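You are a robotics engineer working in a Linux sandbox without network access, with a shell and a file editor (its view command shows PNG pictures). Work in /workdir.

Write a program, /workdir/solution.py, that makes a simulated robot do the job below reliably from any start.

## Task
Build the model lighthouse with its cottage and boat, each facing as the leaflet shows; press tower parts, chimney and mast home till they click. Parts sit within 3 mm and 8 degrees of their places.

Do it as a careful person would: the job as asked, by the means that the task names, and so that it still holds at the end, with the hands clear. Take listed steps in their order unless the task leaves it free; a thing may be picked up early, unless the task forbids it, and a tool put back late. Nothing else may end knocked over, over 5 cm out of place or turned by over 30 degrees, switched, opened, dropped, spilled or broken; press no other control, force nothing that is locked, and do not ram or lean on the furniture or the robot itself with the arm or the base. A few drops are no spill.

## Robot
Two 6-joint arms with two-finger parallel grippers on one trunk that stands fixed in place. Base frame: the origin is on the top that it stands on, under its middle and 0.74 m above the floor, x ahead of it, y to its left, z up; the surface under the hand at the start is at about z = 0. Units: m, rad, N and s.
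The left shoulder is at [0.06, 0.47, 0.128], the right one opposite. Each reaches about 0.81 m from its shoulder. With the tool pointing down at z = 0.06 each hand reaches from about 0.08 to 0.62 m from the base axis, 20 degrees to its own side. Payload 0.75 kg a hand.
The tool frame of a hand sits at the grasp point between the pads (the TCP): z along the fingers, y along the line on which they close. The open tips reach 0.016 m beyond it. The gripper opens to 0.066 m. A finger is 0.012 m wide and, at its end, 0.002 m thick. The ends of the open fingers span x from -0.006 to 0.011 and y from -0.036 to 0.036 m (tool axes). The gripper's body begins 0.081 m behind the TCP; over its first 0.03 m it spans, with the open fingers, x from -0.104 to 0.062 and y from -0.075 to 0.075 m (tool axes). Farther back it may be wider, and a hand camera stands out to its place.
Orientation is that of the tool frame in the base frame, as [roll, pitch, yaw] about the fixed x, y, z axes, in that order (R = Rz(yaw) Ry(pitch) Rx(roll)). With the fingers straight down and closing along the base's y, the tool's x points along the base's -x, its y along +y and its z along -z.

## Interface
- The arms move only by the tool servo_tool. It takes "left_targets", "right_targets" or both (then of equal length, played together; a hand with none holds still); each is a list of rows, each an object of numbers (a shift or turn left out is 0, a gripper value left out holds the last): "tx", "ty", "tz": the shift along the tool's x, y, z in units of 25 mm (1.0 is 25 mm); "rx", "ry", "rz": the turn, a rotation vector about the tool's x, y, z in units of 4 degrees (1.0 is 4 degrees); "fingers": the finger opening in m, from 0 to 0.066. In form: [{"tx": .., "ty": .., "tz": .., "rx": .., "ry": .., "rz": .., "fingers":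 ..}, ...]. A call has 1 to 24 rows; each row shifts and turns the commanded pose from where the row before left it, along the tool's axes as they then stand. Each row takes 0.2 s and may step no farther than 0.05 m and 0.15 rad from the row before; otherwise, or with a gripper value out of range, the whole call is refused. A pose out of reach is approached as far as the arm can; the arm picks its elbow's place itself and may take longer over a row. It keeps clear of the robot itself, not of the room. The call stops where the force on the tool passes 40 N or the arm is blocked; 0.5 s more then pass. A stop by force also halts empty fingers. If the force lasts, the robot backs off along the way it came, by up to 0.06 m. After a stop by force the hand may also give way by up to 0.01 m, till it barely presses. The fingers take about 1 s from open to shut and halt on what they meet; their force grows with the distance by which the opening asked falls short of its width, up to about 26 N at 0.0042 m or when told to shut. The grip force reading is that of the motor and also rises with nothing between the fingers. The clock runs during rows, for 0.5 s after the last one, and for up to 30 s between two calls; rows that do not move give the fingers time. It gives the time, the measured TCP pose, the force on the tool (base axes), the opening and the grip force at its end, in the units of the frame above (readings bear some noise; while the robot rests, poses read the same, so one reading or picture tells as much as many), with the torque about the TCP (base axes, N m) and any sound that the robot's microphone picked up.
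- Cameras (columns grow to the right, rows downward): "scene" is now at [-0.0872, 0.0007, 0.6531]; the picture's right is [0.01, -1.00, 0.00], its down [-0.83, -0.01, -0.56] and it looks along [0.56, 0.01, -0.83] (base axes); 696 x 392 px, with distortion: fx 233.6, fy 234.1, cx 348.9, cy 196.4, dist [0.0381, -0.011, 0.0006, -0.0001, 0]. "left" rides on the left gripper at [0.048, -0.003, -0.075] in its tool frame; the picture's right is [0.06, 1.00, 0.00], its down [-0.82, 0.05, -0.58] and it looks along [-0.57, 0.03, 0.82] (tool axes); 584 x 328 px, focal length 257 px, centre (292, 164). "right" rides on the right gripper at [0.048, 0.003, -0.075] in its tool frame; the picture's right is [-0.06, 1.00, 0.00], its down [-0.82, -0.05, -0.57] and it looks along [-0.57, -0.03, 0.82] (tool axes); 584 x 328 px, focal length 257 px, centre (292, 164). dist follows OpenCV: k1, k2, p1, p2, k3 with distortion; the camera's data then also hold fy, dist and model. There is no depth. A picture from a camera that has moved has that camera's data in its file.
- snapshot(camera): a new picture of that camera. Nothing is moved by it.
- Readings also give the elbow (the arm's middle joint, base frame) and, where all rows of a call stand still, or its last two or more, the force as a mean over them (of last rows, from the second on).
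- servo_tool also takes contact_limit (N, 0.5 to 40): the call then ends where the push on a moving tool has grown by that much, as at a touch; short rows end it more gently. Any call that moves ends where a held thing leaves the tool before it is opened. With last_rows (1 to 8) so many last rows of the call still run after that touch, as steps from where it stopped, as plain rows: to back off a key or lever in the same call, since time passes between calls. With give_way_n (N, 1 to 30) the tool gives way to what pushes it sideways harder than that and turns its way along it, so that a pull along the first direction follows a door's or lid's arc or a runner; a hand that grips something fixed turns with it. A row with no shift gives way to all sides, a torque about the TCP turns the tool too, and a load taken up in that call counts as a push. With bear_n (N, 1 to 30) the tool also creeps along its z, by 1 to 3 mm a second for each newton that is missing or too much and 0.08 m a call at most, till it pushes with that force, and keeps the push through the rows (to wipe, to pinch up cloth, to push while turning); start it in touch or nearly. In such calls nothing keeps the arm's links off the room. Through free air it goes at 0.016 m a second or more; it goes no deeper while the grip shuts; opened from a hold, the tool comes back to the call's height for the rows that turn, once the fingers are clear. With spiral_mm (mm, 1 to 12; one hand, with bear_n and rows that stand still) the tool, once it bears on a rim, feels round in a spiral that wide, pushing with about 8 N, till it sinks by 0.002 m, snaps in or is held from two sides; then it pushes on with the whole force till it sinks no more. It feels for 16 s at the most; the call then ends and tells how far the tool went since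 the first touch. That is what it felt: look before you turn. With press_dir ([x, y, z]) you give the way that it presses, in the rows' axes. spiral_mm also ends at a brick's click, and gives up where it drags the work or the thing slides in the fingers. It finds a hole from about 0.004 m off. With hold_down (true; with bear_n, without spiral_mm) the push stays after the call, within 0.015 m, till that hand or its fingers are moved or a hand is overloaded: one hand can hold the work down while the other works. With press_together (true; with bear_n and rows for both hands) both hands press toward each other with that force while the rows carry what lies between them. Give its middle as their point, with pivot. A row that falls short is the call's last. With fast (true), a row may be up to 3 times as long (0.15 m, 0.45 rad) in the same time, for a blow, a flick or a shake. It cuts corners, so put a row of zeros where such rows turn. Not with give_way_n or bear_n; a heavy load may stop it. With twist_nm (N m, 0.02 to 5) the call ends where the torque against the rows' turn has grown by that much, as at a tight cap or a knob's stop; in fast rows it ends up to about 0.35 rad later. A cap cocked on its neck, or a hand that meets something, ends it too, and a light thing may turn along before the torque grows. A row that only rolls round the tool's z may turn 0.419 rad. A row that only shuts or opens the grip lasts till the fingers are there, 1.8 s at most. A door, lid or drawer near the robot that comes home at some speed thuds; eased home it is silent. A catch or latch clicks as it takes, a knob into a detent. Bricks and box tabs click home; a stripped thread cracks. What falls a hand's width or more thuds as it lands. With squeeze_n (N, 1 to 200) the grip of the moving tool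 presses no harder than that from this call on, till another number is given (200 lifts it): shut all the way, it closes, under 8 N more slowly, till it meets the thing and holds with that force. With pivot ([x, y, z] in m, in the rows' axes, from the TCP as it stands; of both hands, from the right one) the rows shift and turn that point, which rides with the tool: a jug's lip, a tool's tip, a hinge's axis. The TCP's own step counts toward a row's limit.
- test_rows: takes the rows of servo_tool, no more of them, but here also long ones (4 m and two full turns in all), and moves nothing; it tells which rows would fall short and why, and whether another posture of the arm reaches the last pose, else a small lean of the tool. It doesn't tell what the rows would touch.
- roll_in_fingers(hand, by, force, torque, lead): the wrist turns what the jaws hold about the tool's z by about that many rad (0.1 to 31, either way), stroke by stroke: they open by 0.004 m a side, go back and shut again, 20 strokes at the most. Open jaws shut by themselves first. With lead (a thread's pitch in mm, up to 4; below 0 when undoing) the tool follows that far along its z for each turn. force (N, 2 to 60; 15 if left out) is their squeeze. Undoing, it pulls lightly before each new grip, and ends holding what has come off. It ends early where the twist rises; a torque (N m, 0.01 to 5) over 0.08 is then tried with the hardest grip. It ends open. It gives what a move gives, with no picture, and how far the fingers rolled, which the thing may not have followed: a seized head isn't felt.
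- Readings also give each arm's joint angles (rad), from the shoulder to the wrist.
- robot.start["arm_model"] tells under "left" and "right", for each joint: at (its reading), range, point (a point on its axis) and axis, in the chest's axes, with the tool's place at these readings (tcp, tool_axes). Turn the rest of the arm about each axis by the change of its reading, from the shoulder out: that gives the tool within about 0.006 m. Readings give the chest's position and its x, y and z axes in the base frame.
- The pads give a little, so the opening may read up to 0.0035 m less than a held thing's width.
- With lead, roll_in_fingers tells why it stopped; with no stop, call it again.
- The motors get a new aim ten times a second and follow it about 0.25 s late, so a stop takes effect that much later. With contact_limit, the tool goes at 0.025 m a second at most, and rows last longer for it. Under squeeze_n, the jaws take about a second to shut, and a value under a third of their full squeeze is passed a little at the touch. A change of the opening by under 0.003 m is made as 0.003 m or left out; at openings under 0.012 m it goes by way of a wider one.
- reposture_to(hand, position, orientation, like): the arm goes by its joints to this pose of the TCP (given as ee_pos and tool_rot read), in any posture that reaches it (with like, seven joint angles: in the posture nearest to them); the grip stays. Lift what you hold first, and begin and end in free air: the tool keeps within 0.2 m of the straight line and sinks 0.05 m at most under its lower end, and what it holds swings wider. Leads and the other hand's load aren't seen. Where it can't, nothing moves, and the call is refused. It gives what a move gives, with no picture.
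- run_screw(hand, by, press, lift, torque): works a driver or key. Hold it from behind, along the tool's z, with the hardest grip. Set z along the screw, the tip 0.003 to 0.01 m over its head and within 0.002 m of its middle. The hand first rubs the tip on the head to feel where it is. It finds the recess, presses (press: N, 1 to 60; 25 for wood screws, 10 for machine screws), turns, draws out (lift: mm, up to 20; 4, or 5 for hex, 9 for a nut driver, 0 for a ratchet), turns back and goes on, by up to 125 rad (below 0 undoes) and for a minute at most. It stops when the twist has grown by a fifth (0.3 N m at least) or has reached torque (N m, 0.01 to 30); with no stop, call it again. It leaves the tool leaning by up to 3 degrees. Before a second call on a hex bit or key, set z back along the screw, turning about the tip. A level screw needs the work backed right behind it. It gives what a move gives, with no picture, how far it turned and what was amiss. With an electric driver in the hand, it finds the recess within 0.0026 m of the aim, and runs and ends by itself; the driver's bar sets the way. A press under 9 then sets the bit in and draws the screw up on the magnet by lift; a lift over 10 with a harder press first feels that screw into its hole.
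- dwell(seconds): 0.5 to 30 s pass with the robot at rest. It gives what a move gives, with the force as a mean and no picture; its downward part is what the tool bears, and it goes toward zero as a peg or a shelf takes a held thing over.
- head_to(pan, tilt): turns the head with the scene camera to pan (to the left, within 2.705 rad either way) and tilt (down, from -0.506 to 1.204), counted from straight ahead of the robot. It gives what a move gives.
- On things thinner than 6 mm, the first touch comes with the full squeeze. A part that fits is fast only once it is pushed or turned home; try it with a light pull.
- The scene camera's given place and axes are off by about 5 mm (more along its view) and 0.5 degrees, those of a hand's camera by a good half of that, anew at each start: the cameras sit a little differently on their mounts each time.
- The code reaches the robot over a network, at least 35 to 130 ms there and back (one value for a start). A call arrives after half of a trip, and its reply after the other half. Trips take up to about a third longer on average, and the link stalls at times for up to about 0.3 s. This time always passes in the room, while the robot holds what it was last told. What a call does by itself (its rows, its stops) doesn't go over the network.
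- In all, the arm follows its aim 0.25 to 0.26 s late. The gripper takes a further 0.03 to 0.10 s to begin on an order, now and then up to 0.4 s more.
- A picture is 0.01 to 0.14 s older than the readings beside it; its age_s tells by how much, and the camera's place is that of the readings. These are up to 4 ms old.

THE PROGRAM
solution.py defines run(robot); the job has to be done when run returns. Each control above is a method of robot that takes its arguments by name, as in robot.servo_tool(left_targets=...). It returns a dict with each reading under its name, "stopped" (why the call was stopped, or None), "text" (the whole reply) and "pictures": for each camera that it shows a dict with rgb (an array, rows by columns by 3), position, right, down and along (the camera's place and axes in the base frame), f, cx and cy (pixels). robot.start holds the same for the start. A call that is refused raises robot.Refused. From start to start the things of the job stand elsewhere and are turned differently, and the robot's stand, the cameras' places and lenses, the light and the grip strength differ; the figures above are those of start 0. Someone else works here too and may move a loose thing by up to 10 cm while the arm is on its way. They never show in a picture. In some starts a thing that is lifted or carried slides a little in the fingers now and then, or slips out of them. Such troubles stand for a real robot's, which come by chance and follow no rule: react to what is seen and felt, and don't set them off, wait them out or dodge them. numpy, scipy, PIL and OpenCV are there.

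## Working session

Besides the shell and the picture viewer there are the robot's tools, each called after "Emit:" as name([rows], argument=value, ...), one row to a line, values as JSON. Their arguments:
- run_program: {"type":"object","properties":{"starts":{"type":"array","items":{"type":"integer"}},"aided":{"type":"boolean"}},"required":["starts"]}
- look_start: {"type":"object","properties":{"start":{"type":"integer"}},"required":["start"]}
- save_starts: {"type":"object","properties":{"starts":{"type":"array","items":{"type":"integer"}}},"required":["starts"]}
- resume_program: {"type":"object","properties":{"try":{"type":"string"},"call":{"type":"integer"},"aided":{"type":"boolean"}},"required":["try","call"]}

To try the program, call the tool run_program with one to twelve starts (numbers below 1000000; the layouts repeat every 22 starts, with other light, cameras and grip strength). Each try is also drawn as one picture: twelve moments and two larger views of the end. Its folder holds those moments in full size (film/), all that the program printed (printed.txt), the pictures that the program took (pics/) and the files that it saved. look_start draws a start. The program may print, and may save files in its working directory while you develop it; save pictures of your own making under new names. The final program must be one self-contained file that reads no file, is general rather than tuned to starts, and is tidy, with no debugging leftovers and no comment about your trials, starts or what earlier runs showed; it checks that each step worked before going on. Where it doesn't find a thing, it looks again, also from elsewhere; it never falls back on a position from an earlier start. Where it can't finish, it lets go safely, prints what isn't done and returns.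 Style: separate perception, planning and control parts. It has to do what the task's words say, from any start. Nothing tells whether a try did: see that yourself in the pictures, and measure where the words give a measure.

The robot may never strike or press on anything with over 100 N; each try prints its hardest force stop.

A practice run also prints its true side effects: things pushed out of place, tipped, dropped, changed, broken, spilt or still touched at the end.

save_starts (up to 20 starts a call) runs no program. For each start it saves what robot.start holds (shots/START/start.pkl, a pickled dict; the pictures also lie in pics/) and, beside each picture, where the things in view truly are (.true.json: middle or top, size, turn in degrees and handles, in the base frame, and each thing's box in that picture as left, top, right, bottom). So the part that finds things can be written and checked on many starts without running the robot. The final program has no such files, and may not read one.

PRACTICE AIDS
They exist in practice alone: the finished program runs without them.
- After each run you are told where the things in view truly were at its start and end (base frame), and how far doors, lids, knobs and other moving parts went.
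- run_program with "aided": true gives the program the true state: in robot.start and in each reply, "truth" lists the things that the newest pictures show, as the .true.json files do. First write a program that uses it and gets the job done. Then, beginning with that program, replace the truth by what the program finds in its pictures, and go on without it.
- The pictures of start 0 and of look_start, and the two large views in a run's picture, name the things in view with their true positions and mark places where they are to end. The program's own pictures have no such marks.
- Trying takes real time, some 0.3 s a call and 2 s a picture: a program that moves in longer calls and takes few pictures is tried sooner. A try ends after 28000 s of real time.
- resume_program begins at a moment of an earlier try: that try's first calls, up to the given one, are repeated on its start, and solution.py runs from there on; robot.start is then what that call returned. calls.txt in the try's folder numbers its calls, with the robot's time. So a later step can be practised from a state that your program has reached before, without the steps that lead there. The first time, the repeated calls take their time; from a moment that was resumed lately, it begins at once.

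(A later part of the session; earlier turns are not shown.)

View /workdir/runs/002_start1/pics/000_scene.png

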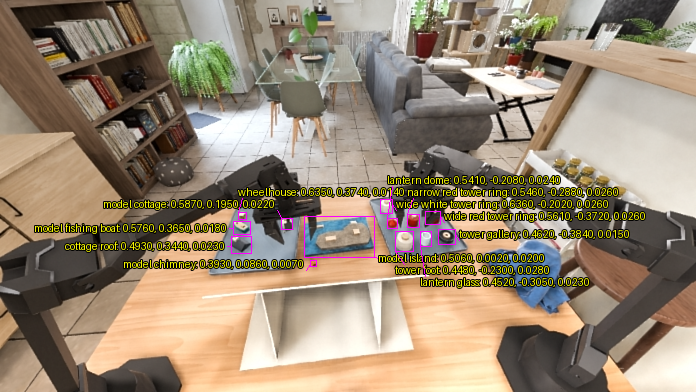

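```bash
cd /workdir; cat > tab.py <<'E'
import json,glob,collections
T=collections.defaultdict(dict)
for s in range(22):
    for f in glob.glob(f'shots/{s}/pics/*.true.json'):
        for t in json.load(open(f))['things']:
            T[t['name']][s]=t
for n in T:
    print(n)
    for s in sorted(T[n]):
        t=T[n][s]; print('  ',s,t['centre'],t['size'],t['yaw'],t['tilt'],t['foot_top_z'],{k:v for k,v in t.items() if k not in('name','centre','size','yaw','tilt','foot_top_z','box')} or '')
E
python3 tab.py
```

```text
model island
   0 [0.52, -0.01, 0.02] [0.24, 0.15, 0.04] 90.0 0 [0.0, 0.04] 
   1 [0.506, 0.002, 0.02] [0.24, 0.15, 0.04] 94.0 0 [0.0, 0.04] 
   2 [0.509, -0.05, 0.02] [0.24, 0.15, 0.04] 85.0 0 [0.0, 0.04] 
   3 [0.517, -0.013, 0.02] [0.24, 0.15, 0.04] 86.0 0 [0.0, 0.04] 
   4 [0.446, -0.046, 0.02] [0.24, 0.15, 0.04] -93.0 0 [0.0, 0.04] 
   5 [0.52, -0.01, 0.02] [0.24, 0.15, 0.04] 90.0 0 [0.0, 0.04] 
   6 [0.52, 0.04, 0.02] [0.24, 0.15, 0.04] 90.0 0 [0.0, 0.04] 
   7 [0.489, -0.001, 0.02] [0.24, 0.15, 0.04] 96.0 0 [0.0, 0.04] 
   8 [0.504, -0.027, 0.02] [0.24, 0.15, 0.04] 179.0 0 [0.0, 0.04] 
   9 [0.516, -0.018, 0.02] [0.24, 0.15, 0.04] 14.0 0 [0.0, 0.04] 
   10 [0.518, -0.026, 0.02] [0.24, 0.15, 0.04] 92.0 0 [0.0, 0.04] 
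   11 [0.52, -0.017, 0.02] [0.24, 0.15, 0.04] 87.0 0 [0.0, 0.04] 
   12 [0.52, -0.01, 0.02] [0.24, 0.15, 0.04] 90.0 0 [0.0, 0.04] 
   13 [0.503, 0.001, 0.02] [0.24, 0.15, 0.04] -18.0 0 [0.0, 0.04] 
   14 [0.524, -0.015, 0.02] [0.24, 0.15, 0.04] 94.0 0 [0.0, 0.04] 
   15 [0.57, -0.06, 0.02] [0.24, 0.15, 0.04] 90.0 0 [0.0, 0.04] 
   16 [0.495, -0.056, 0.02] [0.24, 0.15, 0.04] 96.0 0 [0.0, 0.04] 
   17 [0.44, -0.046, 0.02] [0.24, 0.15, 0.04] -93.0 0 [0.0, 0.04] 
   18 [0.507, 0.039, 0.02] [0.24, 0.15, 0.04] 159.0 0 [0.0, 0.04] 
   19 [0.521, -0.018, 0.02] [0.24, 0.15, 0.04] 82.0 0 [0.0, 0.04] 
model beacon
   0 [0.637, -0.3, 0.02] [0.015, 0.015, 0.026] 91.0 0 [0.007, 0.033] 
   1 [0.651, -0.278, 0.02] [0.015, 0.015, 0.026] 97.0 0 [0.007, 0.033] 
   2 [0.625, -0.354, 0.02] [0.015, 0.015, 0.026] 88.0 0 [0.007, 0.033] 
   3 [0.638, -0.317, 0.02] [0.015, 0.015, 0.026] 88.0 0 [0.007, 0.033] 
   4 [0.642, -0.357, 0.02] [0.015, 0.015, 0.026] 88.0 0 [0.007, 0.033] 
   5 [0.63, -0.29, 0.02] [0.015, 0.015, 0.026] 93.0 0 [0.007, 0.033] 
   6 [0.64, -0.251, 0.02] [0.015, 0.015, 0.026] 85.0 0 [0.007, 0.033] 
   7 [0.65, -0.295, 0.02] [0.015, 0.015, 0.026] 86.0 0 [0.007, 0.033] 
   8 [0.622, -0.345, 0.02] [0.015, 0.015, 0.026] 87.0 0 [0.007, 0.033] 
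   9 [0.631, -0.293, 0.02] [0.015, 0.015, 0.026] 95.0 0 [0.007, 0.033] 
   10 [0.658, -0.306, 0.02] [0.015, 0.015, 0.026] 88.0 0 [0.007, 0.033] 
   11 [0.616, -0.304, 0.02] [0.015, 0.015, 0.026] 86.0 0 [0.007, 0.033] 
   12 [0.608, -0.278, 0.02] [0.015, 0.015, 0.026] 91.0 0 [0.007, 0.033] 
   13 [0.631, -0.28, 0.02] [0.015, 0.015, 0.026] 90.0 0 [0.007, 0.033] 
   14 [0.653, -0.303, 0.02] [0.015, 0.015, 0.026] 88.0 0 [0.007, 0.033] 
   15 [0.685, -0.344, 0.02] [0.015, 0.015, 0.026] 87.0 0 [0.007, 0.033] 
   16 [0.63, -0.332, 0.02] [0.015, 0.015, 0.026] 90.0 0 [0.007, 0.033] 
   17 [0.636, -0.383, 0.02] [0.015, 0.015, 0.026] 91.0 0 [0.007, 0.033] 
   18 [0.605, -0.237, 0.02] [0.015, 0.015, 0.026] 88.0 0 [0.007, 0.033] 
   19 [0.629, -0.297, 0.02] [0.015, 0.015, 0.026] 93.0 0 [0.007, 0.033] 
model cottage
   0 [0.396, 0.059, 0.018] [0.052, 0.034, 0.035] -36.0 0 [0.0, 0.035] 
   1 [0.587, 0.195, 0.022] [0.052, 0.034, 0.035] -168.0 0 [0.004, 0.039] 
   2 [0.507, 0.146, 0.022] [0.052, 0.034, 0.035] 139.0 0 [0.004, 0.039] 
   3 [0.394, 0.067, 0.018] [0.052, 0.034, 0.035] -92.0 0 [0.0, 0.035] 
   4 [0.459, 0.157, 0.022] [0.052, 0.034, 0.035] 10.0 0 [0.004, 0.039] 
   5 [0.394, 0.029, 0.018] [0.052, 0.034, 0.035] 145.0 0 [0.0, 0.035] 
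   6 [0.395, 0.312, 0.022] [0.052, 0.034, 0.035] -83.0 0 [0.004, 0.039] 
   7 [0.554, 0.199, 0.022] [0.052, 0.034, 0.035] -164.0 0 [0.004, 0.039] 
   8 [0.414, 0.214, 0.022] [0.052, 0.034, 0.035] 68.0 0 [0.004, 0.039] 
   9 [0.449, 0.21, 0.022] [0.052, 0.034, 0.035] 99.0 0 [0.004, 0.039] 
   10 [0.402, 0.019, 0.018] [0.052, 0.034, 0.035] -99.0 0 [0.0, 0.035] 
   11 [0.45, 0.183, 0.022] [0.052, 0.034, 0.035] -86.0 0 [0.004, 0.039] 
   12 [0.391, 0.053, 0.018] [0.052, 0.034, 0.035] 119.0 0 [0.0, 0.035] 
   13 [0.577, 0.206, 0.022] [0.052, 0.034, 0.035] 106.0 0 [0.004, 0.039] 
   14 [0.589, 0.212, 0.022] [0.052, 0.034, 0.035] 4.0 0 [0.004, 0.039] 
   15 [0.462, 0.169, 0.022] [0.052, 0.034, 0.035] -70.0 0 [0.004, 0.039] 
   16 [0.699, 0.042, 0.018] [0.052, 0.034, 0.035] 138.0 0 [0.0, 0.035] 
   17 [0.586, 0.141, 0.022] [0.052, 0.034, 0.035] 66.0 0 [0.004, 0.039] 
   18 [0.453, 0.261, 0.022] [0.052, 0.034, 0.035] 100.0 0 [0.004, 0.039] 
   19 [0.445, 0.21, 0.022] [0.052, 0.034, 0.035] 100.0 0 [0.004, 0.039] 
cottage roof
   0 [0.422, 0.295, 0.023] [0.056, 0.04, 0.038] -12.0 0 [0.004, 0.042] 
   1 [0.493, 0.344, 0.023] [0.056, 0.04, 0.038] 55.0 0 [0.004, 0.042] 
   2 [0.424, 0.234, 0.023] [0.056, 0.04, 0.038] -95.0 0 [0.004, 0.042] 
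   3 [0.468, 0.298, 0.023] [0.056, 0.04, 0.038] 129.0 0 [0.004, 0.042] 
   4 [0.667, 0.23, 0.023] [0.056, 0.04, 0.038] -68.0 0 [0.004, 0.042] 
   5 [0.49, 0.336, 0.023] [0.056, 0.04, 0.038] -166.0 0 [0.004, 0.042] 
   6 [0.49, 0.423, 0.023] [0.056, 0.04, 0.038] -161.0 0 [0.004, 0.042] 
   7 [0.598, 0.268, 0.023] [0.056, 0.04, 0.038] -14.0 0 [0.004, 0.042] 
   8 [0.424, 0.323, 0.023] [0.056, 0.04, 0.038] -8.0 0 [0.004, 0.042] 
   9 [0.432, 0.348, 0.023] [0.056, 0.04, 0.038] -93.0 0 [0.004, 0.042] 
   10 [0.569, 0.359, 0.023] [0.056, 0.04, 0.038] -63.0 0 [0.004, 0.042] 
   11 [0.461, 0.304, 0.023] [0.056, 0.04, 0.038] -107.0 0 [0.004, 0.042] 
   12 [0.485, 0.338, 0.023] [0.056, 0.04, 0.038] 0.0 0 [0.004, 0.042] 
   13 [0.442, 0.284, 0.023] [0.056, 0.04, 0.038] 57.0 0 [0.004, 0.042] 
   14 [0.453, 0.317, 0.023] [0.056, 0.04, 0.038] -113.0 0 [0.004, 0.042] 
   15 [0.471, 0.312, 0.023] [0.056, 0.04, 0.038] -34.0 0 [0.004, 0.042] 
   16 [0.496, 0.327, 0.023] [0.056, 0.04, 0.038] 45.0 0 [0.004, 0.042] 
   17 [0.428, 0.242, 0.023] [0.056, 0.04, 0.038] -14.0 0 [0.004, 0.042] 
   18 [0.556, 0.428, 0.023] [0.056, 0.04, 0.038] 12.0 0 [0.004, 0.042] 
   19 [0.524, 0.265, 0.023] [0.056, 0.04, 0.038] 0.0 0 [0.004, 0.042] 
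model fishing boat
   0 [0.528, 0.366, 0.018] [0.072, 0.028, 0.027] -128.0 0 [0.004, 0.031] 
   1 [0.576, 0.365, 0.018] [0.072, 0.028, 0.027] 53.0 0 [0.004, 0.031] 
   2 [0.593, 0.303, 0.018] [0.072, 0.028, 0.027] -155.0 0 [0.004, 0.031] 
   3 [0.548, 0.359, 0.018] [0.072, 0.028, 0.027] -2.0 0 [0.004, 0.031] 
   4 [0.57, 0.306, 0.018] [0.072, 0.028, 0.027] 130.0 0 [0.004, 0.031] 
   5 [0.618, 0.373, 0.018] [0.072, 0.028, 0.027] -97.0 0 [0.004, 0.031] 
   6 [0.562, 0.413, 0.018] [0.072, 0.028, 0.027] -105.0 0 [0.004, 0.031] 
   7 [0.57, 0.374, 0.018] [0.072, 0.028, 0.027] 175.0 0 [0.004, 0.031] 
   8 [0.547, 0.299, 0.018] [0.072, 0.028, 0.027] -15.0 0 [0.004, 0.031] 
   9 [0.531, 0.311, 0.018] [0.072, 0.028, 0.027] 0.0 0 [0.004, 0.031] 
   10 [0.612, 0.284, 0.018] [0.072, 0.028, 0.027] 5.0 0 [0.004, 0.031] 
   11 [0.651, 0.381, 0.018] [0.072, 0.028, 0.027] 143.0 0 [0.004, 0.031] 
   12 [0.634, 0.29, 0.018] [0.072, 0.028, 0.027] -91.0 0 [0.004, 0.031] 
   13 [0.58, 0.369, 0.018] [0.072, 0.028, 0.027] -112.0 0 [0.004, 0.031] 
   14 [0.614, 0.359, 0.018] [0.072, 0.028, 0.027] -67.0 0 [0.004, 0.031] 
   15 [0.574, 0.209, 0.018] [0.072, 0.028, 0.027] -177.0 0 [0.004, 0.031] 
   16 [0.575, 0.308, 0.018] [0.072, 0.028, 0.027] -72.0 0 [0.004, 0.031] 
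   17 [0.521, 0.246, 0.018] [0.072, 0.028, 0.027] -80.0 0 [0.004, 0.031] 
   18 [0.568, 0.349, 0.018] [0.072, 0.028, 0.027] 5.0 0 [0.004, 0.031] 
   19 [0.596, 0.369, 0.018] [0.072, 0.028, 0.027] -30.0 0 [0.004, 0.031] 
wheelhouse
   0 [0.603, 0.241, 0.014] [0.02, 0.02, 0.02] -98.0 0 [0.004, 0.024] 
   1 [0.635, 0.374, 0.014] [0.02, 0.02, 0.02] 168.0 0 [0.004, 0.024] 
   2 [0.471, 0.326, 0.014] [0.02, 0.02, 0.02] -14.0 0 [0.004, 0.024] 
   3 [0.656, 0.313, 0.014] [0.02, 0.02, 0.02] -127.0 0 [0.004, 0.024] 
   4 [0.465, 0.257, 0.014] [0.02, 0.02, 0.02] -128.0 0 [0.004, 0.024] 
   5 [0.607, 0.276, 0.014] [0.02, 0.02, 0.02] -60.0 0 [0.004, 0.024] 
   6 [0.566, 0.301, 0.014] [0.02, 0.02, 0.02] -60.0 0 [0.004, 0.024] 
   7 [0.474, 0.283, 0.014] [0.02, 0.02, 0.02] 7.0 0 [0.004, 0.024] 
   8 [0.477, 0.215, 0.014] [0.02, 0.02, 0.02] 137.0 0 [0.004, 0.024] 
   9 [0.632, 0.236, 0.014] [0.02, 0.02, 0.02] 97.0 0 [0.004, 0.024] 
   10 [0.544, 0.261, 0.014] [0.02, 0.02, 0.02] 135.0 0 [0.004, 0.024] 
   11 [0.666, 0.254, 0.014] [0.02, 0.02, 0.02] -46.0 0 [0.004, 0.024] 
   12 [0.421, 0.331, 0.014] [0.02, 0.02, 0.02] 77.0 0 [0.004, 0.024] 
   13 [0.611, 0.294, 0.014] [0.02, 0.02, 0.02] -166.0 0 [0.004, 0.024] 
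   14 [0.511, 0.345, 0.014] [0.02, 0.02, 0.02] 9.0 0 [0.004, 0.024] 
   15 [0.492, 0.232, 0.014] [0.02, 0.02, 0.02] -112.0 0 [0.004, 0.024] 
   16 [0.476, 0.181, 0.014] [0.02, 0.02, 0.02] 96.0 0 [0.004, 0.024] 
   17 [0.554, 0.313, 0.014] [0.02, 0.02, 0.02] 141.0 0 [0.004, 0.024] 
   18 [0.514, 0.291, 0.014] [0.02, 0.02, 0.02] -65.0 0 [0.004, 0.024] 
   19 [0.67, 0.264, 0.014] [0.02, 0.02, 0.02] -148.0 0 [0.004, 0.024] 
tower foot
   0 [0.441, -0.23, 0.028] [0.057, 0.057, 0.048] 76.0 0 [0.004, 0.052] 
   1 [0.448, -0.23, 0.028] [0.057, 0.057, 0.048] 82.0 0 [0.004, 0.052] 
   2 [0.434, -0.274, 0.028] [0.057, 0.057, 0.048] 73.0 0 [0.004, 0.052] 
   3 [0.446, -0.238, 0.028] [0.057, 0.057, 0.048] 73.0 0 [0.004, 0.052] 
   4 [0.45, -0.278, 0.028] [0.057, 0.057, 0.048] 73.0 0 [0.004, 0.052] 
   5 [0.431, -0.228, 0.028] [0.057, 0.057, 0.048] 78.0 0 [0.004, 0.052] 
   6 [0.452, -0.163, 0.028] [0.057, 0.057, 0.048] 70.0 0 [0.004, 0.052] 
   7 [0.46, -0.211, 0.028] [0.057, 0.057, 0.048] 71.0 0 [0.004, 0.052] 
   8 [0.43, -0.263, 0.028] [0.057, 0.057, 0.048] 72.0 0 [0.004, 0.052] 
   9 [0.431, -0.237, 0.028] [0.057, 0.057, 0.048] 80.0 0 [0.004, 0.052] 
   10 [0.466, -0.227, 0.028] [0.057, 0.057, 0.048] 73.0 0 [0.004, 0.052] 
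   11 [0.426, -0.22, 0.028] [0.057, 0.057, 0.048] 71.0 0 [0.004, 0.052] 
   12 [0.412, -0.208, 0.028] [0.057, 0.057, 0.048] 76.0 0 [0.004, 0.052] 
   13 [0.436, -0.208, 0.028] [0.057, 0.057, 0.048] 75.0 0 [0.004, 0.052] 
   14 [0.46, -0.226, 0.028] [0.057, 0.057, 0.048] 73.0 0 [0.004, 0.052] 
   15 [0.495, -0.261, 0.028] [0.057, 0.057, 0.048] 72.0 0 [0.004, 0.052] 
   16 [0.435, -0.26, 0.028] [0.057, 0.057, 0.048] 75.0 0 [0.004, 0.052] 
   17 [0.44, -0.313, 0.028] [0.057, 0.057, 0.048] 76.0 0 [0.004, 0.052] 
   18 [0.413, -0.159, 0.028] [0.057, 0.057, 0.048] 73.0 0 [0.004, 0.052] 
   19 [0.43, -0.237, 0.028] [0.057, 0.057, 0.048] 78.0 0 [0.004, 0.052] 
wide red tower ring
   0 [0.538, -0.384, 0.026] [0.053, 0.053, 0.044] 91.0 0 [0.004, 0.048] 
   1 [0.561, -0.372, 0.026] [0.053, 0.053, 0.044] 97.0 0 [0.004, 0.048] 
   2 [0.522, -0.433, 0.026] [0.053, 0.053, 0.044] 88.0 0 [0.004, 0.048] 
   3 [0.535, -0.396, 0.026] [0.053, 0.053, 0.044] 88.0 0 [0.004, 0.048] 
   4 [0.539, -0.436, 0.026] [0.053, 0.053, 0.044] 88.0 0 [0.004, 0.048] 
   5 [0.534, -0.378, 0.026] [0.053, 0.053, 0.044] 93.0 0 [0.004, 0.048] 
   6 [0.533, -0.325, 0.026] [0.053, 0.053, 0.044] 85.0 0 [0.004, 0.048] 
   7 [0.545, -0.372, 0.026] [0.053, 0.053, 0.044] 86.0 0 [0.004, 0.048] 
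   8 [0.518, -0.423, 0.026] [0.053, 0.053, 0.044] 87.0 0 [0.004, 0.048] 
   9 [0.539, -0.384, 0.026] [0.053, 0.053, 0.044] 95.0 0 [0.004, 0.048] 
   10 [0.555, -0.386, 0.026] [0.053, 0.053, 0.044] 88.0 0 [0.004, 0.048] 
   11 [0.511, -0.381, 0.026] [0.053, 0.053, 0.044] 86.0 0 [0.004, 0.048] 
   12 [0.509, -0.362, 0.026] [0.053, 0.053, 0.044] 91.0 0 [0.004, 0.048] 
   13 [0.532, -0.363, 0.026] [0.053, 0.053, 0.044] 90.0 0 [0.004, 0.048] 
   14 [0.55, -0.383, 0.026] [0.053, 0.053, 0.044] 88.0 0 [0.004, 0.048] 
   15 [0.581, -0.421, 0.026] [0.053, 0.053, 0.044] 87.0 0 [0.004, 0.048] 
   16 [0.53, -0.415, 0.026] [0.053, 0.053, 0.044] 90.0 0 [0.004, 0.048] 
   17 [0.537, -0.467, 0.026] [0.053, 0.053, 0.044] 91.0 0 [0.004, 0.048] 
   18 [0.503, -0.317, 0.026] [0.053, 0.053, 0.044] 88.0 0 [0.004, 0.048] 
   19 [0.534, -0.386, 0.026] [0.053, 0.053, 0.044] 93.0 0 [0.004, 0.048] 
wide white tower ring
   0 [0.631, -0.223, 0.026] [0.048, 0.048, 0.044] 91.0 0 [0.004, 0.048] 
   1 [0.636, -0.202, 0.026] [0.048, 0.048, 0.044] 97.0 0 [0.004, 0.048] 
   2 [0.624, -0.277, 0.026] [0.048, 0.048, 0.044] 88.0 0 [0.004, 0.048] 
   3 [0.636, -0.239, 0.026] [0.048, 0.048, 0.044] 88.0 0 [0.004, 0.048] 
   4 [0.64, -0.28, 0.026] [0.048, 0.048, 0.044] 88.0 0 [0.004, 0.048] 
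   5 [0.621, -0.213, 0.026] [0.048, 0.048, 0.044] 93.0 0 [0.004, 0.048] 
   6 [0.641, -0.174, 0.026] [0.048, 0.048, 0.044] 85.0 0 [0.004, 0.048] 
   7 [0.65, -0.218, 0.026] [0.048, 0.048, 0.044] 86.0 0 [0.004, 0.048] 
   8 [0.62, -0.267, 0.026] [0.048, 0.048, 0.044] 87.0 0 [0.004, 0.048] 
   9 [0.62, -0.217, 0.026] [0.048, 0.048, 0.044] 95.0 0 [0.004, 0.048] 
   10 [0.656, -0.229, 0.026] [0.048, 0.048, 0.044] 88.0 0 [0.004, 0.048] 
   11 [0.616, -0.227, 0.026] [0.048, 0.048, 0.044] 86.0 0 [0.004, 0.048] 
   12 [0.602, -0.201, 0.026] [0.048, 0.048, 0.044] 91.0 0 [0.004, 0.048] 
   13 [0.626, -0.203, 0.026] [0.048, 0.048, 0.044] 90.0 0 [0.004, 0.048] 
   14 [0.65, -0.226, 0.026] [0.048, 0.048, 0.044] 88.0 0 [0.004, 0.048] 
   15 [0.685, -0.267, 0.026] [0.048, 0.048, 0.044] 87.0 0 [0.004, 0.048] 
   16 [0.625, -0.255, 0.026] [0.048, 0.048, 0.044] 90.0 0 [0.004, 0.048] 
   17 [0.63, -0.306, 0.026] [0.048, 0.048, 0.044] 91.0 0 [0.004, 0.048] 
   18 [0.603, -0.16, 0.026] [0.048, 0.048, 0.044] 88.0 0 [0.004, 0.048] 
   19 [0.62, -0.221, 0.026] [0.048, 0.048, 0.044] 93.0 0 [0.004, 0.048] 
narrow red tower ring
   0 [0.532, -0.299, 0.026] [0.043, 0.043, 0.044] 91.0 0 [0.004, 0.048] 
   1 [0.546, -0.288, 0.026] [0.043, 0.043, 0.044] 97.0 0 [0.004, 0.048] 
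   2 [0.521, -0.348, 0.026] [0.043, 0.043, 0.044] 88.0 0 [0.004, 0.048] 
   3 [0.533, -0.311, 0.026] [0.043, 0.043, 0.044] 88.0 0 [0.004, 0.048] 
   4 [0.537, -0.351, 0.026] [0.043, 0.043, 0.044] 88.0 0 [0.004, 0.048] 
   5 [0.525, -0.293, 0.026] [0.043, 0.043, 0.044] 93.0 0 [0.004, 0.048] 
   6 [0.535, -0.24, 0.026] [0.043, 0.043, 0.044] 85.0 0 [0.004, 0.048] 
   7 [0.545, -0.287, 0.026] [0.043, 0.043, 0.044] 86.0 0 [0.004, 0.048] 
   8 [0.517, -0.338, 0.026] [0.043, 0.043, 0.044] 87.0 0 [0.004, 0.048] 
   9 [0.527, -0.3, 0.026] [0.043, 0.043, 0.044] 95.0 0 [0.004, 0.048] 
   10 [0.553, -0.3, 0.026] [0.043, 0.043, 0.044] 88.0 0 [0.004, 0.048] 
   11 [0.511, -0.296, 0.026] [0.043, 0.043, 0.044] 86.0 0 [0.004, 0.048] 
   12 [0.503, -0.277, 0.026] [0.043, 0.043, 0.044] 91.0 0 [0.004, 0.048] 
   13 [0.526, -0.278, 0.026] [0.043, 0.043, 0.044] 90.0 0 [0.004, 0.048] 
   14 [0.548, -0.298, 0.026] [0.043, 0.043, 0.044] 88.0 0 [0.004, 0.048] 
   15 [0.581, -0.336, 0.026] [0.043, 0.043, 0.044] 87.0 0 [0.004, 0.048] 
   16 [0.525, -0.33, 0.026] [0.043, 0.043, 0.044] 90.0 0 [0.004, 0.048] 
   17 [0.531, -0.382, 0.026] [0.043, 0.043, 0.044] 91.0 0 [0.004, 0.048] 
   18 [0.5, -0.232, 0.026] [0.043, 0.043, 0.044] 88.0 0 [0.004, 0.048] 
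   19 [0.524, -0.302, 0.026] [0.043, 0.043, 0.044] 93.0 0 [0.004, 0.048] 
narrow white tower ring
   0 [0.638, -0.378, 0.026] [0.038, 0.038, 0.044] 91.0 0 [0.004, 0.048] 
   1 [0.66, -0.355, 0.026] [0.038, 0.038, 0.044] 97.0 0 [0.004, 0.048] 
   2 [0.622, -0.432, 0.026] [0.038, 0.038, 0.044] 88.0 0 [0.004, 0.048] 
   3 [0.636, -0.395, 0.026] [0.038, 0.038, 0.044] 88.0 0 [0.004, 0.048] 
   4 [0.639, -0.435, 0.026] [0.038, 0.038, 0.044] 88.0 0 [0.004, 0.048] 
   5 [0.634, -0.368, 0.026] [0.038, 0.038, 0.044] 93.0 0 [0.004, 0.048] 
   6 [0.633, -0.329, 0.026] [0.038, 0.038, 0.044] 85.0 0 [0.004, 0.048] 
   7 [0.645, -0.373, 0.026] [0.038, 0.038, 0.044] 86.0 0 [0.004, 0.048] 
   8 [0.618, -0.422, 0.026] [0.038, 0.038, 0.044] 87.0 0 [0.004, 0.048] 
   9 [0.638, -0.371, 0.026] [0.038, 0.038, 0.044] 95.0 0 [0.004, 0.048] 
   10 [0.655, -0.384, 0.026] [0.038, 0.038, 0.044] 88.0 0 [0.004, 0.048] 
   11 [0.611, -0.382, 0.026] [0.038, 0.038, 0.044] 86.0 0 [0.004, 0.048] 
   12 [0.609, -0.356, 0.026] [0.038, 0.038, 0.044] 91.0 0 [0.004, 0.048] 
   13 [0.632, -0.358, 0.026] [0.038, 0.038, 0.044] 90.0 0 [0.004, 0.048] 
   14 [0.651, -0.381, 0.026] [0.038, 0.038, 0.044] 88.0 0 [0.004, 0.048] 
   15 [0.681, -0.422, 0.026] [0.038, 0.038, 0.044] 87.0 0 [0.004, 0.048] 
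   16 [0.63, -0.41, 0.026] [0.038, 0.038, 0.044] 90.0 0 [0.004, 0.048] 
   17 [0.637, -0.461, 0.026] [0.038, 0.038, 0.044] 91.0 0 [0.004, 0.048] 
   18 [0.603, -0.315, 0.026] [0.038, 0.038, 0.044] 88.0 0 [0.004, 0.048] 
   19 [0.634, -0.375, 0.026] [0.038, 0.038, 0.044] 93.0 0 [0.004, 0.048] 
tower gallery
   0 [0.438, -0.385, 0.015] [0.054, 0.054, 0.022] 91.0 0 [0.004, 0.026] 
   1 [0.462, -0.384, 0.015] [0.054, 0.054, 0.022] 97.0 0 [0.004, 0.026] 
   2 [0.422, -0.429, 0.015] [0.054, 0.054, 0.022] 88.0 0 [0.004, 0.026] 
   3 [0.435, -0.393, 0.015] [0.054, 0.054, 0.022] 88.0 0 [0.004, 0.026] 
   4 [0.439, -0.433, 0.015] [0.054, 0.054, 0.022] 88.0 0 [0.004, 0.026] 
   5 [0.434, -0.383, 0.015] [0.054, 0.054, 0.022] 93.0 0 [0.004, 0.026] 
   6 [0.434, -0.317, 0.015] [0.054, 0.054, 0.022] 85.0 0 [0.004, 0.026] 
   7 [0.445, -0.366, 0.015] [0.054, 0.054, 0.022] 86.0 0 [0.004, 0.026] 
   8 [0.418, -0.418, 0.015] [0.054, 0.054, 0.022] 87.0 0 [0.004, 0.026] 
   9 [0.439, -0.392, 0.015] [0.054, 0.054, 0.022] 95.0 0 [0.004, 0.026] 
   10 [0.455, -0.382, 0.015] [0.054, 0.054, 0.022] 88.0 0 [0.004, 0.026] 
   11 [0.411, -0.374, 0.015] [0.054, 0.054, 0.022] 86.0 0 [0.004, 0.026] 
   12 [0.409, -0.363, 0.015] [0.054, 0.054, 0.022] 91.0 0 [0.004, 0.026] 
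   13 [0.432, -0.363, 0.015] [0.054, 0.054, 0.022] 90.0 0 [0.004, 0.026] 
   14 [0.45, -0.38, 0.015] [0.054, 0.054, 0.022] 88.0 0 [0.004, 0.026] 
   15 [0.481, -0.416, 0.015] [0.054, 0.054, 0.022] 87.0 0 [0.004, 0.026] 
   16 [0.43, -0.415, 0.015] [0.054, 0.054, 0.022] 90.0 0 [0.004, 0.026] 
   17 [0.437, -0.468, 0.015] [0.054, 0.054, 0.022] 91.0 0 [0.004, 0.026] 
   18 [0.403, -0.314, 0.015] [0.054, 0.054, 0.022] 88.0 0 [0.004, 0.026] 
   19 [0.434, -0.392, 0.015] [0.054, 0.054, 0.022] 93.0 0 [0.004, 0.026] 
lantern glass
   0 [0.437, -0.305, 0.023] [0.031, 0.031, 0.038] 91.0 0 [0.004, 0.042] 
   1 [0.452, -0.305, 0.023] [0.031, 0.031, 0.038] 97.0 0 [0.004, 0.042] 
   2 [0.425, -0.349, 0.023] [0.031, 0.031, 0.038] 88.0 0 [0.004, 0.042] 
   3 [0.438, -0.313, 0.023] [0.031, 0.031, 0.038] 88.0 0 [0.004, 0.042] 
   4 [0.442, -0.353, 0.023] [0.031, 0.031, 0.038] 88.0 0 [0.004, 0.042] 
   5 [0.43, -0.303, 0.023] [0.031, 0.031, 0.038] 93.0 0 [0.004, 0.042] 
   6 [0.44, -0.237, 0.023] [0.031, 0.031, 0.038] 85.0 0 [0.004, 0.042] 
   7 [0.45, -0.286, 0.023] [0.031, 0.031, 0.038] 86.0 0 [0.004, 0.042] 
   8 [0.422, -0.338, 0.023] [0.031, 0.031, 0.038] 87.0 0 [0.004, 0.042] 
   9 [0.432, -0.312, 0.023] [0.031, 0.031, 0.038] 95.0 0 [0.004, 0.042] 
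   10 [0.458, -0.302, 0.023] [0.031, 0.031, 0.038] 88.0 0 [0.004, 0.042] 
   11 [0.416, -0.295, 0.023] [0.031, 0.031, 0.038] 86.0 0 [0.004, 0.042] 
   12 [0.408, -0.283, 0.023] [0.031, 0.031, 0.038] 91.0 0 [0.004, 0.042] 
   13 [0.432, -0.283, 0.023] [0.031, 0.031, 0.038] 90.0 0 [0.004, 0.042] 
   14 [0.453, -0.3, 0.023] [0.031, 0.031, 0.038] 88.0 0 [0.004, 0.042] 
   15 [0.486, -0.336, 0.023] [0.031, 0.031, 0.038] 87.0 0 [0.004, 0.042] 
   16 [0.43, -0.335, 0.023] [0.031, 0.031, 0.038] 90.0 0 [0.004, 0.042] 
   17 [0.436, -0.388, 0.023] [0.031, 0.031, 0.038] 91.0 0 [0.004, 0.042] 
   18 [0.405, -0.234, 0.023] [0.031, 0.031, 0.038] 88.0 0 [0.004, 0.042] 
   19 [0.43, -0.312, 0.023] [0.031, 0.031, 0.038] 93.0 0 [0.004, 0.042] 
lantern dome
   0 [0.536, -0.219, 0.024] [0.038, 0.038, 0.04] 91.0 0 [0.004, 0.044] 
   1 [0.541, -0.208, 0.024] [0.038, 0.038, 0.04] 97.0 0 [0.004, 0.044] 
   2 [0.529, -0.268, 0.024] [0.038, 0.038, 0.04] 88.0 0 [0.004, 0.044] 
   3 [0.541, -0.231, 0.024] [0.038, 0.038, 0.04] 88.0 0 [0.004, 0.044] 
   4 [0.545, -0.271, 0.024] [0.038, 0.038, 0.04] 88.0 0 [0.004, 0.044] 
   5 [0.526, -0.213, 0.024] [0.038, 0.038, 0.04] 93.0 0 [0.004, 0.044] 
   6 [0.547, -0.161, 0.024] [0.038, 0.038, 0.04] 85.0 0 [0.004, 0.044] 
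   7 [0.555, -0.207, 0.024] [0.038, 0.038, 0.04] 86.0 0 [0.004, 0.044] 
   8 [0.526, -0.258, 0.024] [0.038, 0.038, 0.04] 87.0 0 [0.004, 0.044] 
   9 [0.525, -0.219, 0.024] [0.038, 0.038, 0.04] 95.0 0 [0.004, 0.044] 
   10 [0.561, -0.221, 0.024] [0.038, 0.038, 0.04] 88.0 0 [0.004, 0.044] 
   11 [0.521, -0.216, 0.024] [0.038, 0.038, 0.04] 86.0 0 [0.004, 0.044] 
   12 [0.507, -0.197, 0.024] [0.038, 0.038, 0.04] 91.0 0 [0.004, 0.044] 
   13 [0.531, -0.198, 0.024] [0.038, 0.038, 0.04] 90.0 0 [0.004, 0.044] 
   14 [0.555, -0.218, 0.024] [0.038, 0.038, 0.04] 88.0 0 [0.004, 0.044] 
   15 [0.59, -0.257, 0.024] [0.038, 0.038, 0.04] 87.0 0 [0.004, 0.044] 
   16 [0.53, -0.25, 0.024] [0.038, 0.038, 0.04] 90.0 0 [0.004, 0.044] 
   17 [0.535, -0.302, 0.024] [0.038, 0.038, 0.04] 91.0 0 [0.004, 0.044] 
   18 [0.508, -0.152, 0.024] [0.038, 0.038, 0.04] 88.0 0 [0.004, 0.044] 
   19 [0.525, -0.221, 0.024] [0.038, 0.038, 0.04] 93.0 0 [0.004, 0.044] 
model chimney
   0 [0.684, 0.086, 0.007] [0.013, 0.013, 0.016] -141.0 90 [0.0, 0.013] 
   1 [0.393, 0.086, 0.007] [0.013, 0.013, 0.016] 103.0 90 [0.0, 0.013] 
   2 [0.588, 0.12, 0.011] [0.013, 0.013, 0.016] -142.0 90 [0.004, 0.017] 
   3 [0.431, 0.216, 0.011] [0.013, 0.013, 0.016] 116.0 90 [0.004, 0.017] 
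   4 [0.708, 0.067, 0.007] [0.013, 0.013, 0.016] -155.0 90 [0.0, 0.013] 
   5 [0.621, 0.063, 0.007] [0.013, 0.013, 0.016] -138.0 90 [0.0, 0.013] 
   6 [0.415, 0.095, 0.007] [0.013, 0.013, 0.016] 141.0 90 [0.0, 0.013] 
   7 [0.405, 0.167, 0.01] [0.013, 0.013, 0.016] 106.0 90 [0.002, 0.019] 
   8 [0.539, 0.074, 0.007] [0.013, 0.013, 0.016] 28.0 90 [0.0, 0.013] 
   9 [0.601, 0.11, 0.007] [0.013, 0.013, 0.016] -58.0 90 [0.0, 0.013] 
   10 [0.666, 0.058, 0.007] [0.013, 0.013, 0.016] 156.0 90 [0.0, 0.013] 
   11 [0.408, 0.109, 0.007] [0.013, 0.013, 0.016] 80.0 90 [0.0, 0.013] 
   12 [0.517, 0.22, 0.011] [0.013, 0.013, 0.016] 81.0 90 [0.004, 0.017] 
   13 [0.667, 0.156, 0.011] [0.013, 0.013, 0.016] 6.0 90 [0.004, 0.017] 
   14 [0.393, 0.067, 0.007] [0.013, 0.013, 0.016] 26.0 90 [0.0, 0.013] 
   15 [0.562, 0.079, 0.007] [0.013, 0.013, 0.016] -42.0 90 [0.0, 0.013] 
   16 [0.46, 0.14, 0.011] [0.013, 0.013, 0.016] 97.0 90 [0.004, 0.017] 
   17 [0.669, 0.037, 0.007] [0.013, 0.013, 0.016] -3.0 90 [0.0, 0.013] 
   18 [0.486, 0.185, 0.006] [0.013, 0.013, 0.016] -102.0 90 [-0.002, 0.015] 
   19 [0.705, 0.1, 0.007] [0.013, 0.013, 0.016] 149.0 90 [0.0, 0.013] 
model mast
   0 [0.627, 0.204, 0.036] [0.012, 0.012, 0.064] 89.0 0 [0.004, 0.068] 
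   1 [0.64, 0.21, 0.036] [0.012, 0.012, 0.064] 90.0 0 [0.004, 0.068] 
   2 [0.64, 0.16, 0.036] [0.012, 0.012, 0.064] 90.0 0 [0.004, 0.068] 
   3 [0.639, 0.215, 0.036] [0.012, 0.012, 0.064] 89.0 0 [0.004, 0.068] 
   4 [0.64, 0.16, 0.036] [0.012, 0.012, 0.064] 90.0 0 [0.004, 0.068] 
   5 [0.64, 0.21, 0.036] [0.012, 0.012, 0.064] 90.0 0 [0.004, 0.068] 
   6 [0.625, 0.254, 0.036] [0.012, 0.012, 0.064] 88.0 0 [0.004, 0.068] 
   7 [0.619, 0.217, 0.036] [0.012, 0.012, 0.064] 90.0 0 [0.004, 0.068] 
   8 [0.64, 0.16, 0.036] [0.012, 0.012, 0.064] 90.0 0 [0.004, 0.068] 
   9 [0.644, 0.206, 0.036] [0.012, 0.012, 0.064] 89.0 0 [0.004, 0.068] 
   10 [0.616, 0.214, 0.036] [0.012, 0.012, 0.064] 84.0 0 [0.004, 0.068] 
   11 [0.64, 0.21, 0.036] [0.012, 0.012, 0.064] 90.0 0 [0.004, 0.068] 
   12 [0.64, 0.21, 0.036] [0.012, 0.012, 0.064] 90.0 0 [0.004, 0.068] 
   13 [0.64, 0.21, 0.036] [0.012, 0.012, 0.064] 90.0 0 [0.004, 0.068] 
   14 [0.65, 0.215, 0.036] [0.012, 0.012, 0.064] 92.0 0 [0.004, 0.068] 
   15 [0.69, 0.16, 0.036] [0.012, 0.012, 0.064] 90.0 0 [0.004, 0.068] 
   16 [0.64, 0.16, 0.036] [0.012, 0.012, 0.064] 90.0 0 [0.004, 0.068] 
   17 [0.64, 0.16, 0.036] [0.012, 0.012, 0.064] 90.0 0 [0.004, 0.068] 
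   18 [0.648, 0.261, 0.036] [0.012, 0.012, 0.064] 90.0 0 [0.004, 0.068] 
   19 [0.64, 0.21, 0.036] [0.012, 0.012, 0.064] 90.0 0 [0.004, 0.068] 
```

Emit:
save_starts(starts=[20,21,22,23,44,45])

```text
shots/20: start.pkl, pics/000_scene.true.json, pics/000_right.true.json, pics/000_left.true.json
shots/21: start.pkl, pics/000_scene.true.json, pics/000_right.true.json, pics/000_left.true.json
shots/22: start.pkl, pics/000_scene.true.json, pics/000_right.true.json, pics/000_left.true.json
shots/23: start.pkl, pics/000_scene.true.json, pics/000_right.true.json, pics/000_left.true.json
shots/44: start.pkl, pics/000_scene.true.json, pics/000_right.true.json, pics/000_left.true.json
shots/45: start.pkl, pics/000_scene.true.json, pics/000_right.true.json, pics/000_left.true.json
```

```bash
cd /workdir; python3 -c "
import cv2,numpy as np
ims=[cv2.resize(cv2.imread(f'shots/0/pics/000_{c}.png'),None,fx=2.5,fy=2.5,interpolation=cv2.INTER_CUBIC) for c in ('left','right')]
cv2.imwrite('pics/a.png',np.vstack(ims))
"
```

```text
(no output)
```

View /workdir/pics/a.png

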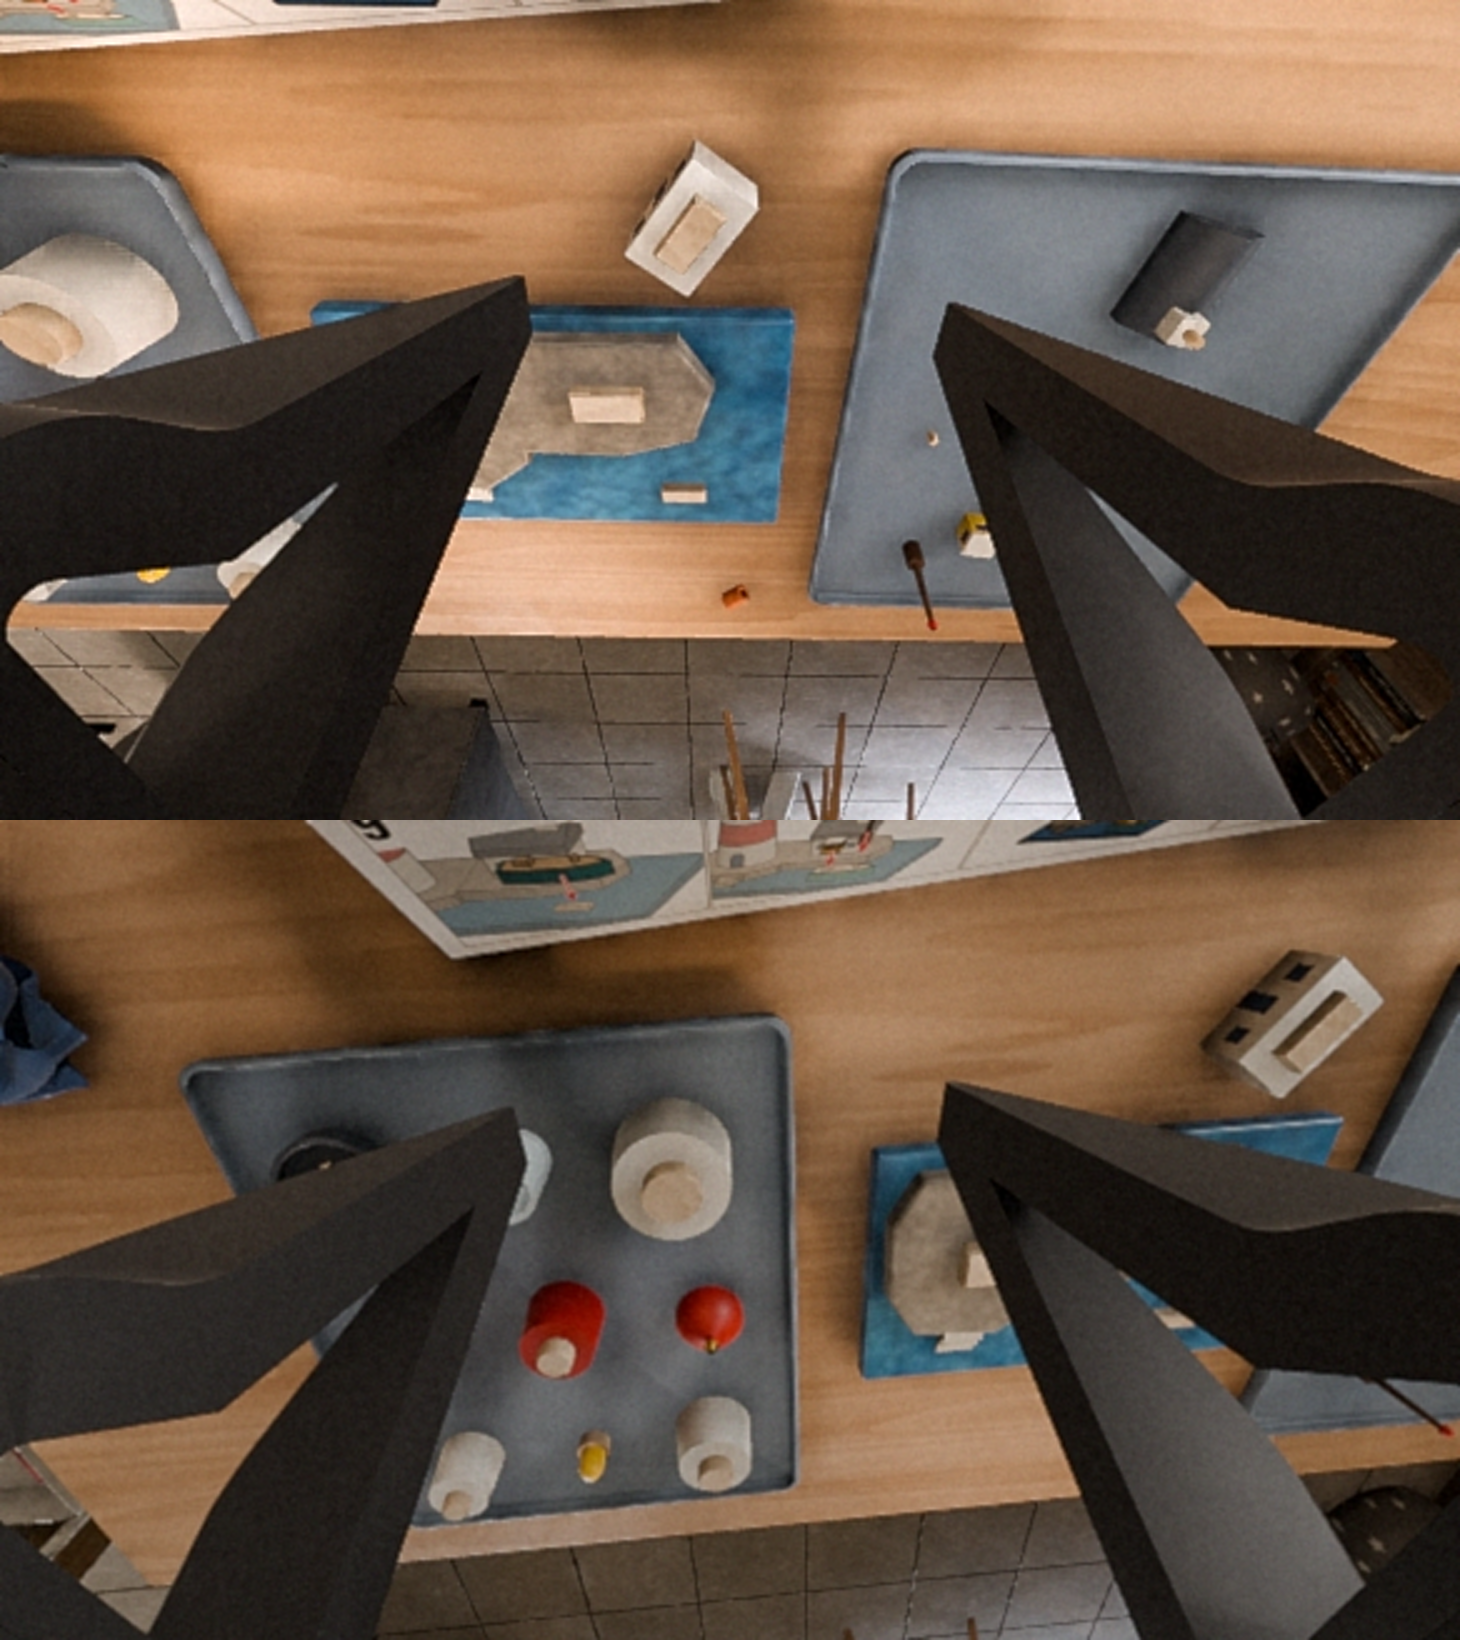

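```bash
cd /workdir; cat > solution.py <<'E'
import numpy as np, os, sys, time, pickle
from scipy.spatial.transform import Rotation as Rot

def pose(r, h):
    return np.array(r[h+'_ee_pos']), Rot.from_euler('xyz', r[h+'_tool_rot']).as_matrix()

def down(yaw, lean=0.0):
    return Rot.from_euler('z', yaw, degrees=True).as_matrix() @ Rot.from_euler('y', lean, degrees=True).as_matrix() @ np.diag([-1., 1, -1])

class Arm:
    def __init__(s, robot, h):
        s.robot, s.h = robot, h
        s.p, s.R = pose(robot.start, h)
    def rows(s, p, R, step=0.03, turn=0.12):
        rv = Rot.from_matrix(s.R.T @ R).as_rotvec()
        n = int(max(1, np.ceil(np.linalg.norm(p - s.p)/step), np.ceil(np.linalg.norm(rv)/turn)))
        out = []
        d = (p - s.p)/n
        for i in range(n):
            t = s.R.T @ d / 0.025; w = np.degrees(rv/n)/4
            out.append(dict(tx=t[0], ty=t[1], tz=t[2], rx=w[0], ry=w[1], rz=w[2]))
            s.p = s.p + d; s.R = s.R @ Rot.from_rotvec(rv/n).as_matrix()
        return [{k: float(v) for k, v in o.items()} for o in out]
    def go(s, p, R, **kw):
        rows = s.rows(np.array(p, float), R)
        for i in range(0, len(rows), 24):
            r = s.robot.servo_tool(**{s.h+'_targets': rows[i:i+24]}, **kw)
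        q, Q = pose(r, s.h)
        print(s.h, 'cmd', np.round(s.p, 4), 'err', np.round((q-s.p)*1000, 1), np.round(np.degrees(Rot.from_matrix(Q@s.R.T).as_rotvec()), 2), r['stopped'], r[s.h+'_joint angles'], r[s.h+'_contact_force'], list(r['pictures']))
        return r

def run(robot):
    print(os.getcwd(), [a for a in dir(robot) if not a.startswith('__')])
    print(robot.start.keys())
    L, R = Arm(robot, 'left'), Arm(robot, 'right')
    r = L.go([0.45, 0.3, 0.25], down(0))
    print(r['text'])
    r = robot.snapshot(camera='left'); print(r['text'], r.keys())
    R.go([0.45, -0.2, 0.25], down(0))
    R.go([0.45, -0.2, 0.25], down(90))
    R.go([0.45, -0.2, 0.25], down(179))
    robot.snapshot(camera='right')
    R.go([0.42, -0.13, 0.2], down(179, -15))
    robot.snapshot(camera='right')
    R.go([0.40, -0.25, 0.17], down(179, -15))
    robot.snapshot(camera='right')
    R.go([0.40, -0.15, 0.17], down(179, -15))
    robot.snapshot(camera='right')
    R.go([0.40, -0.05, 0.17], down(179, -15))
    robot.snapshot(camera='right')
    robot.snapshot(camera='scene')
E
```

```text
(no output)
```

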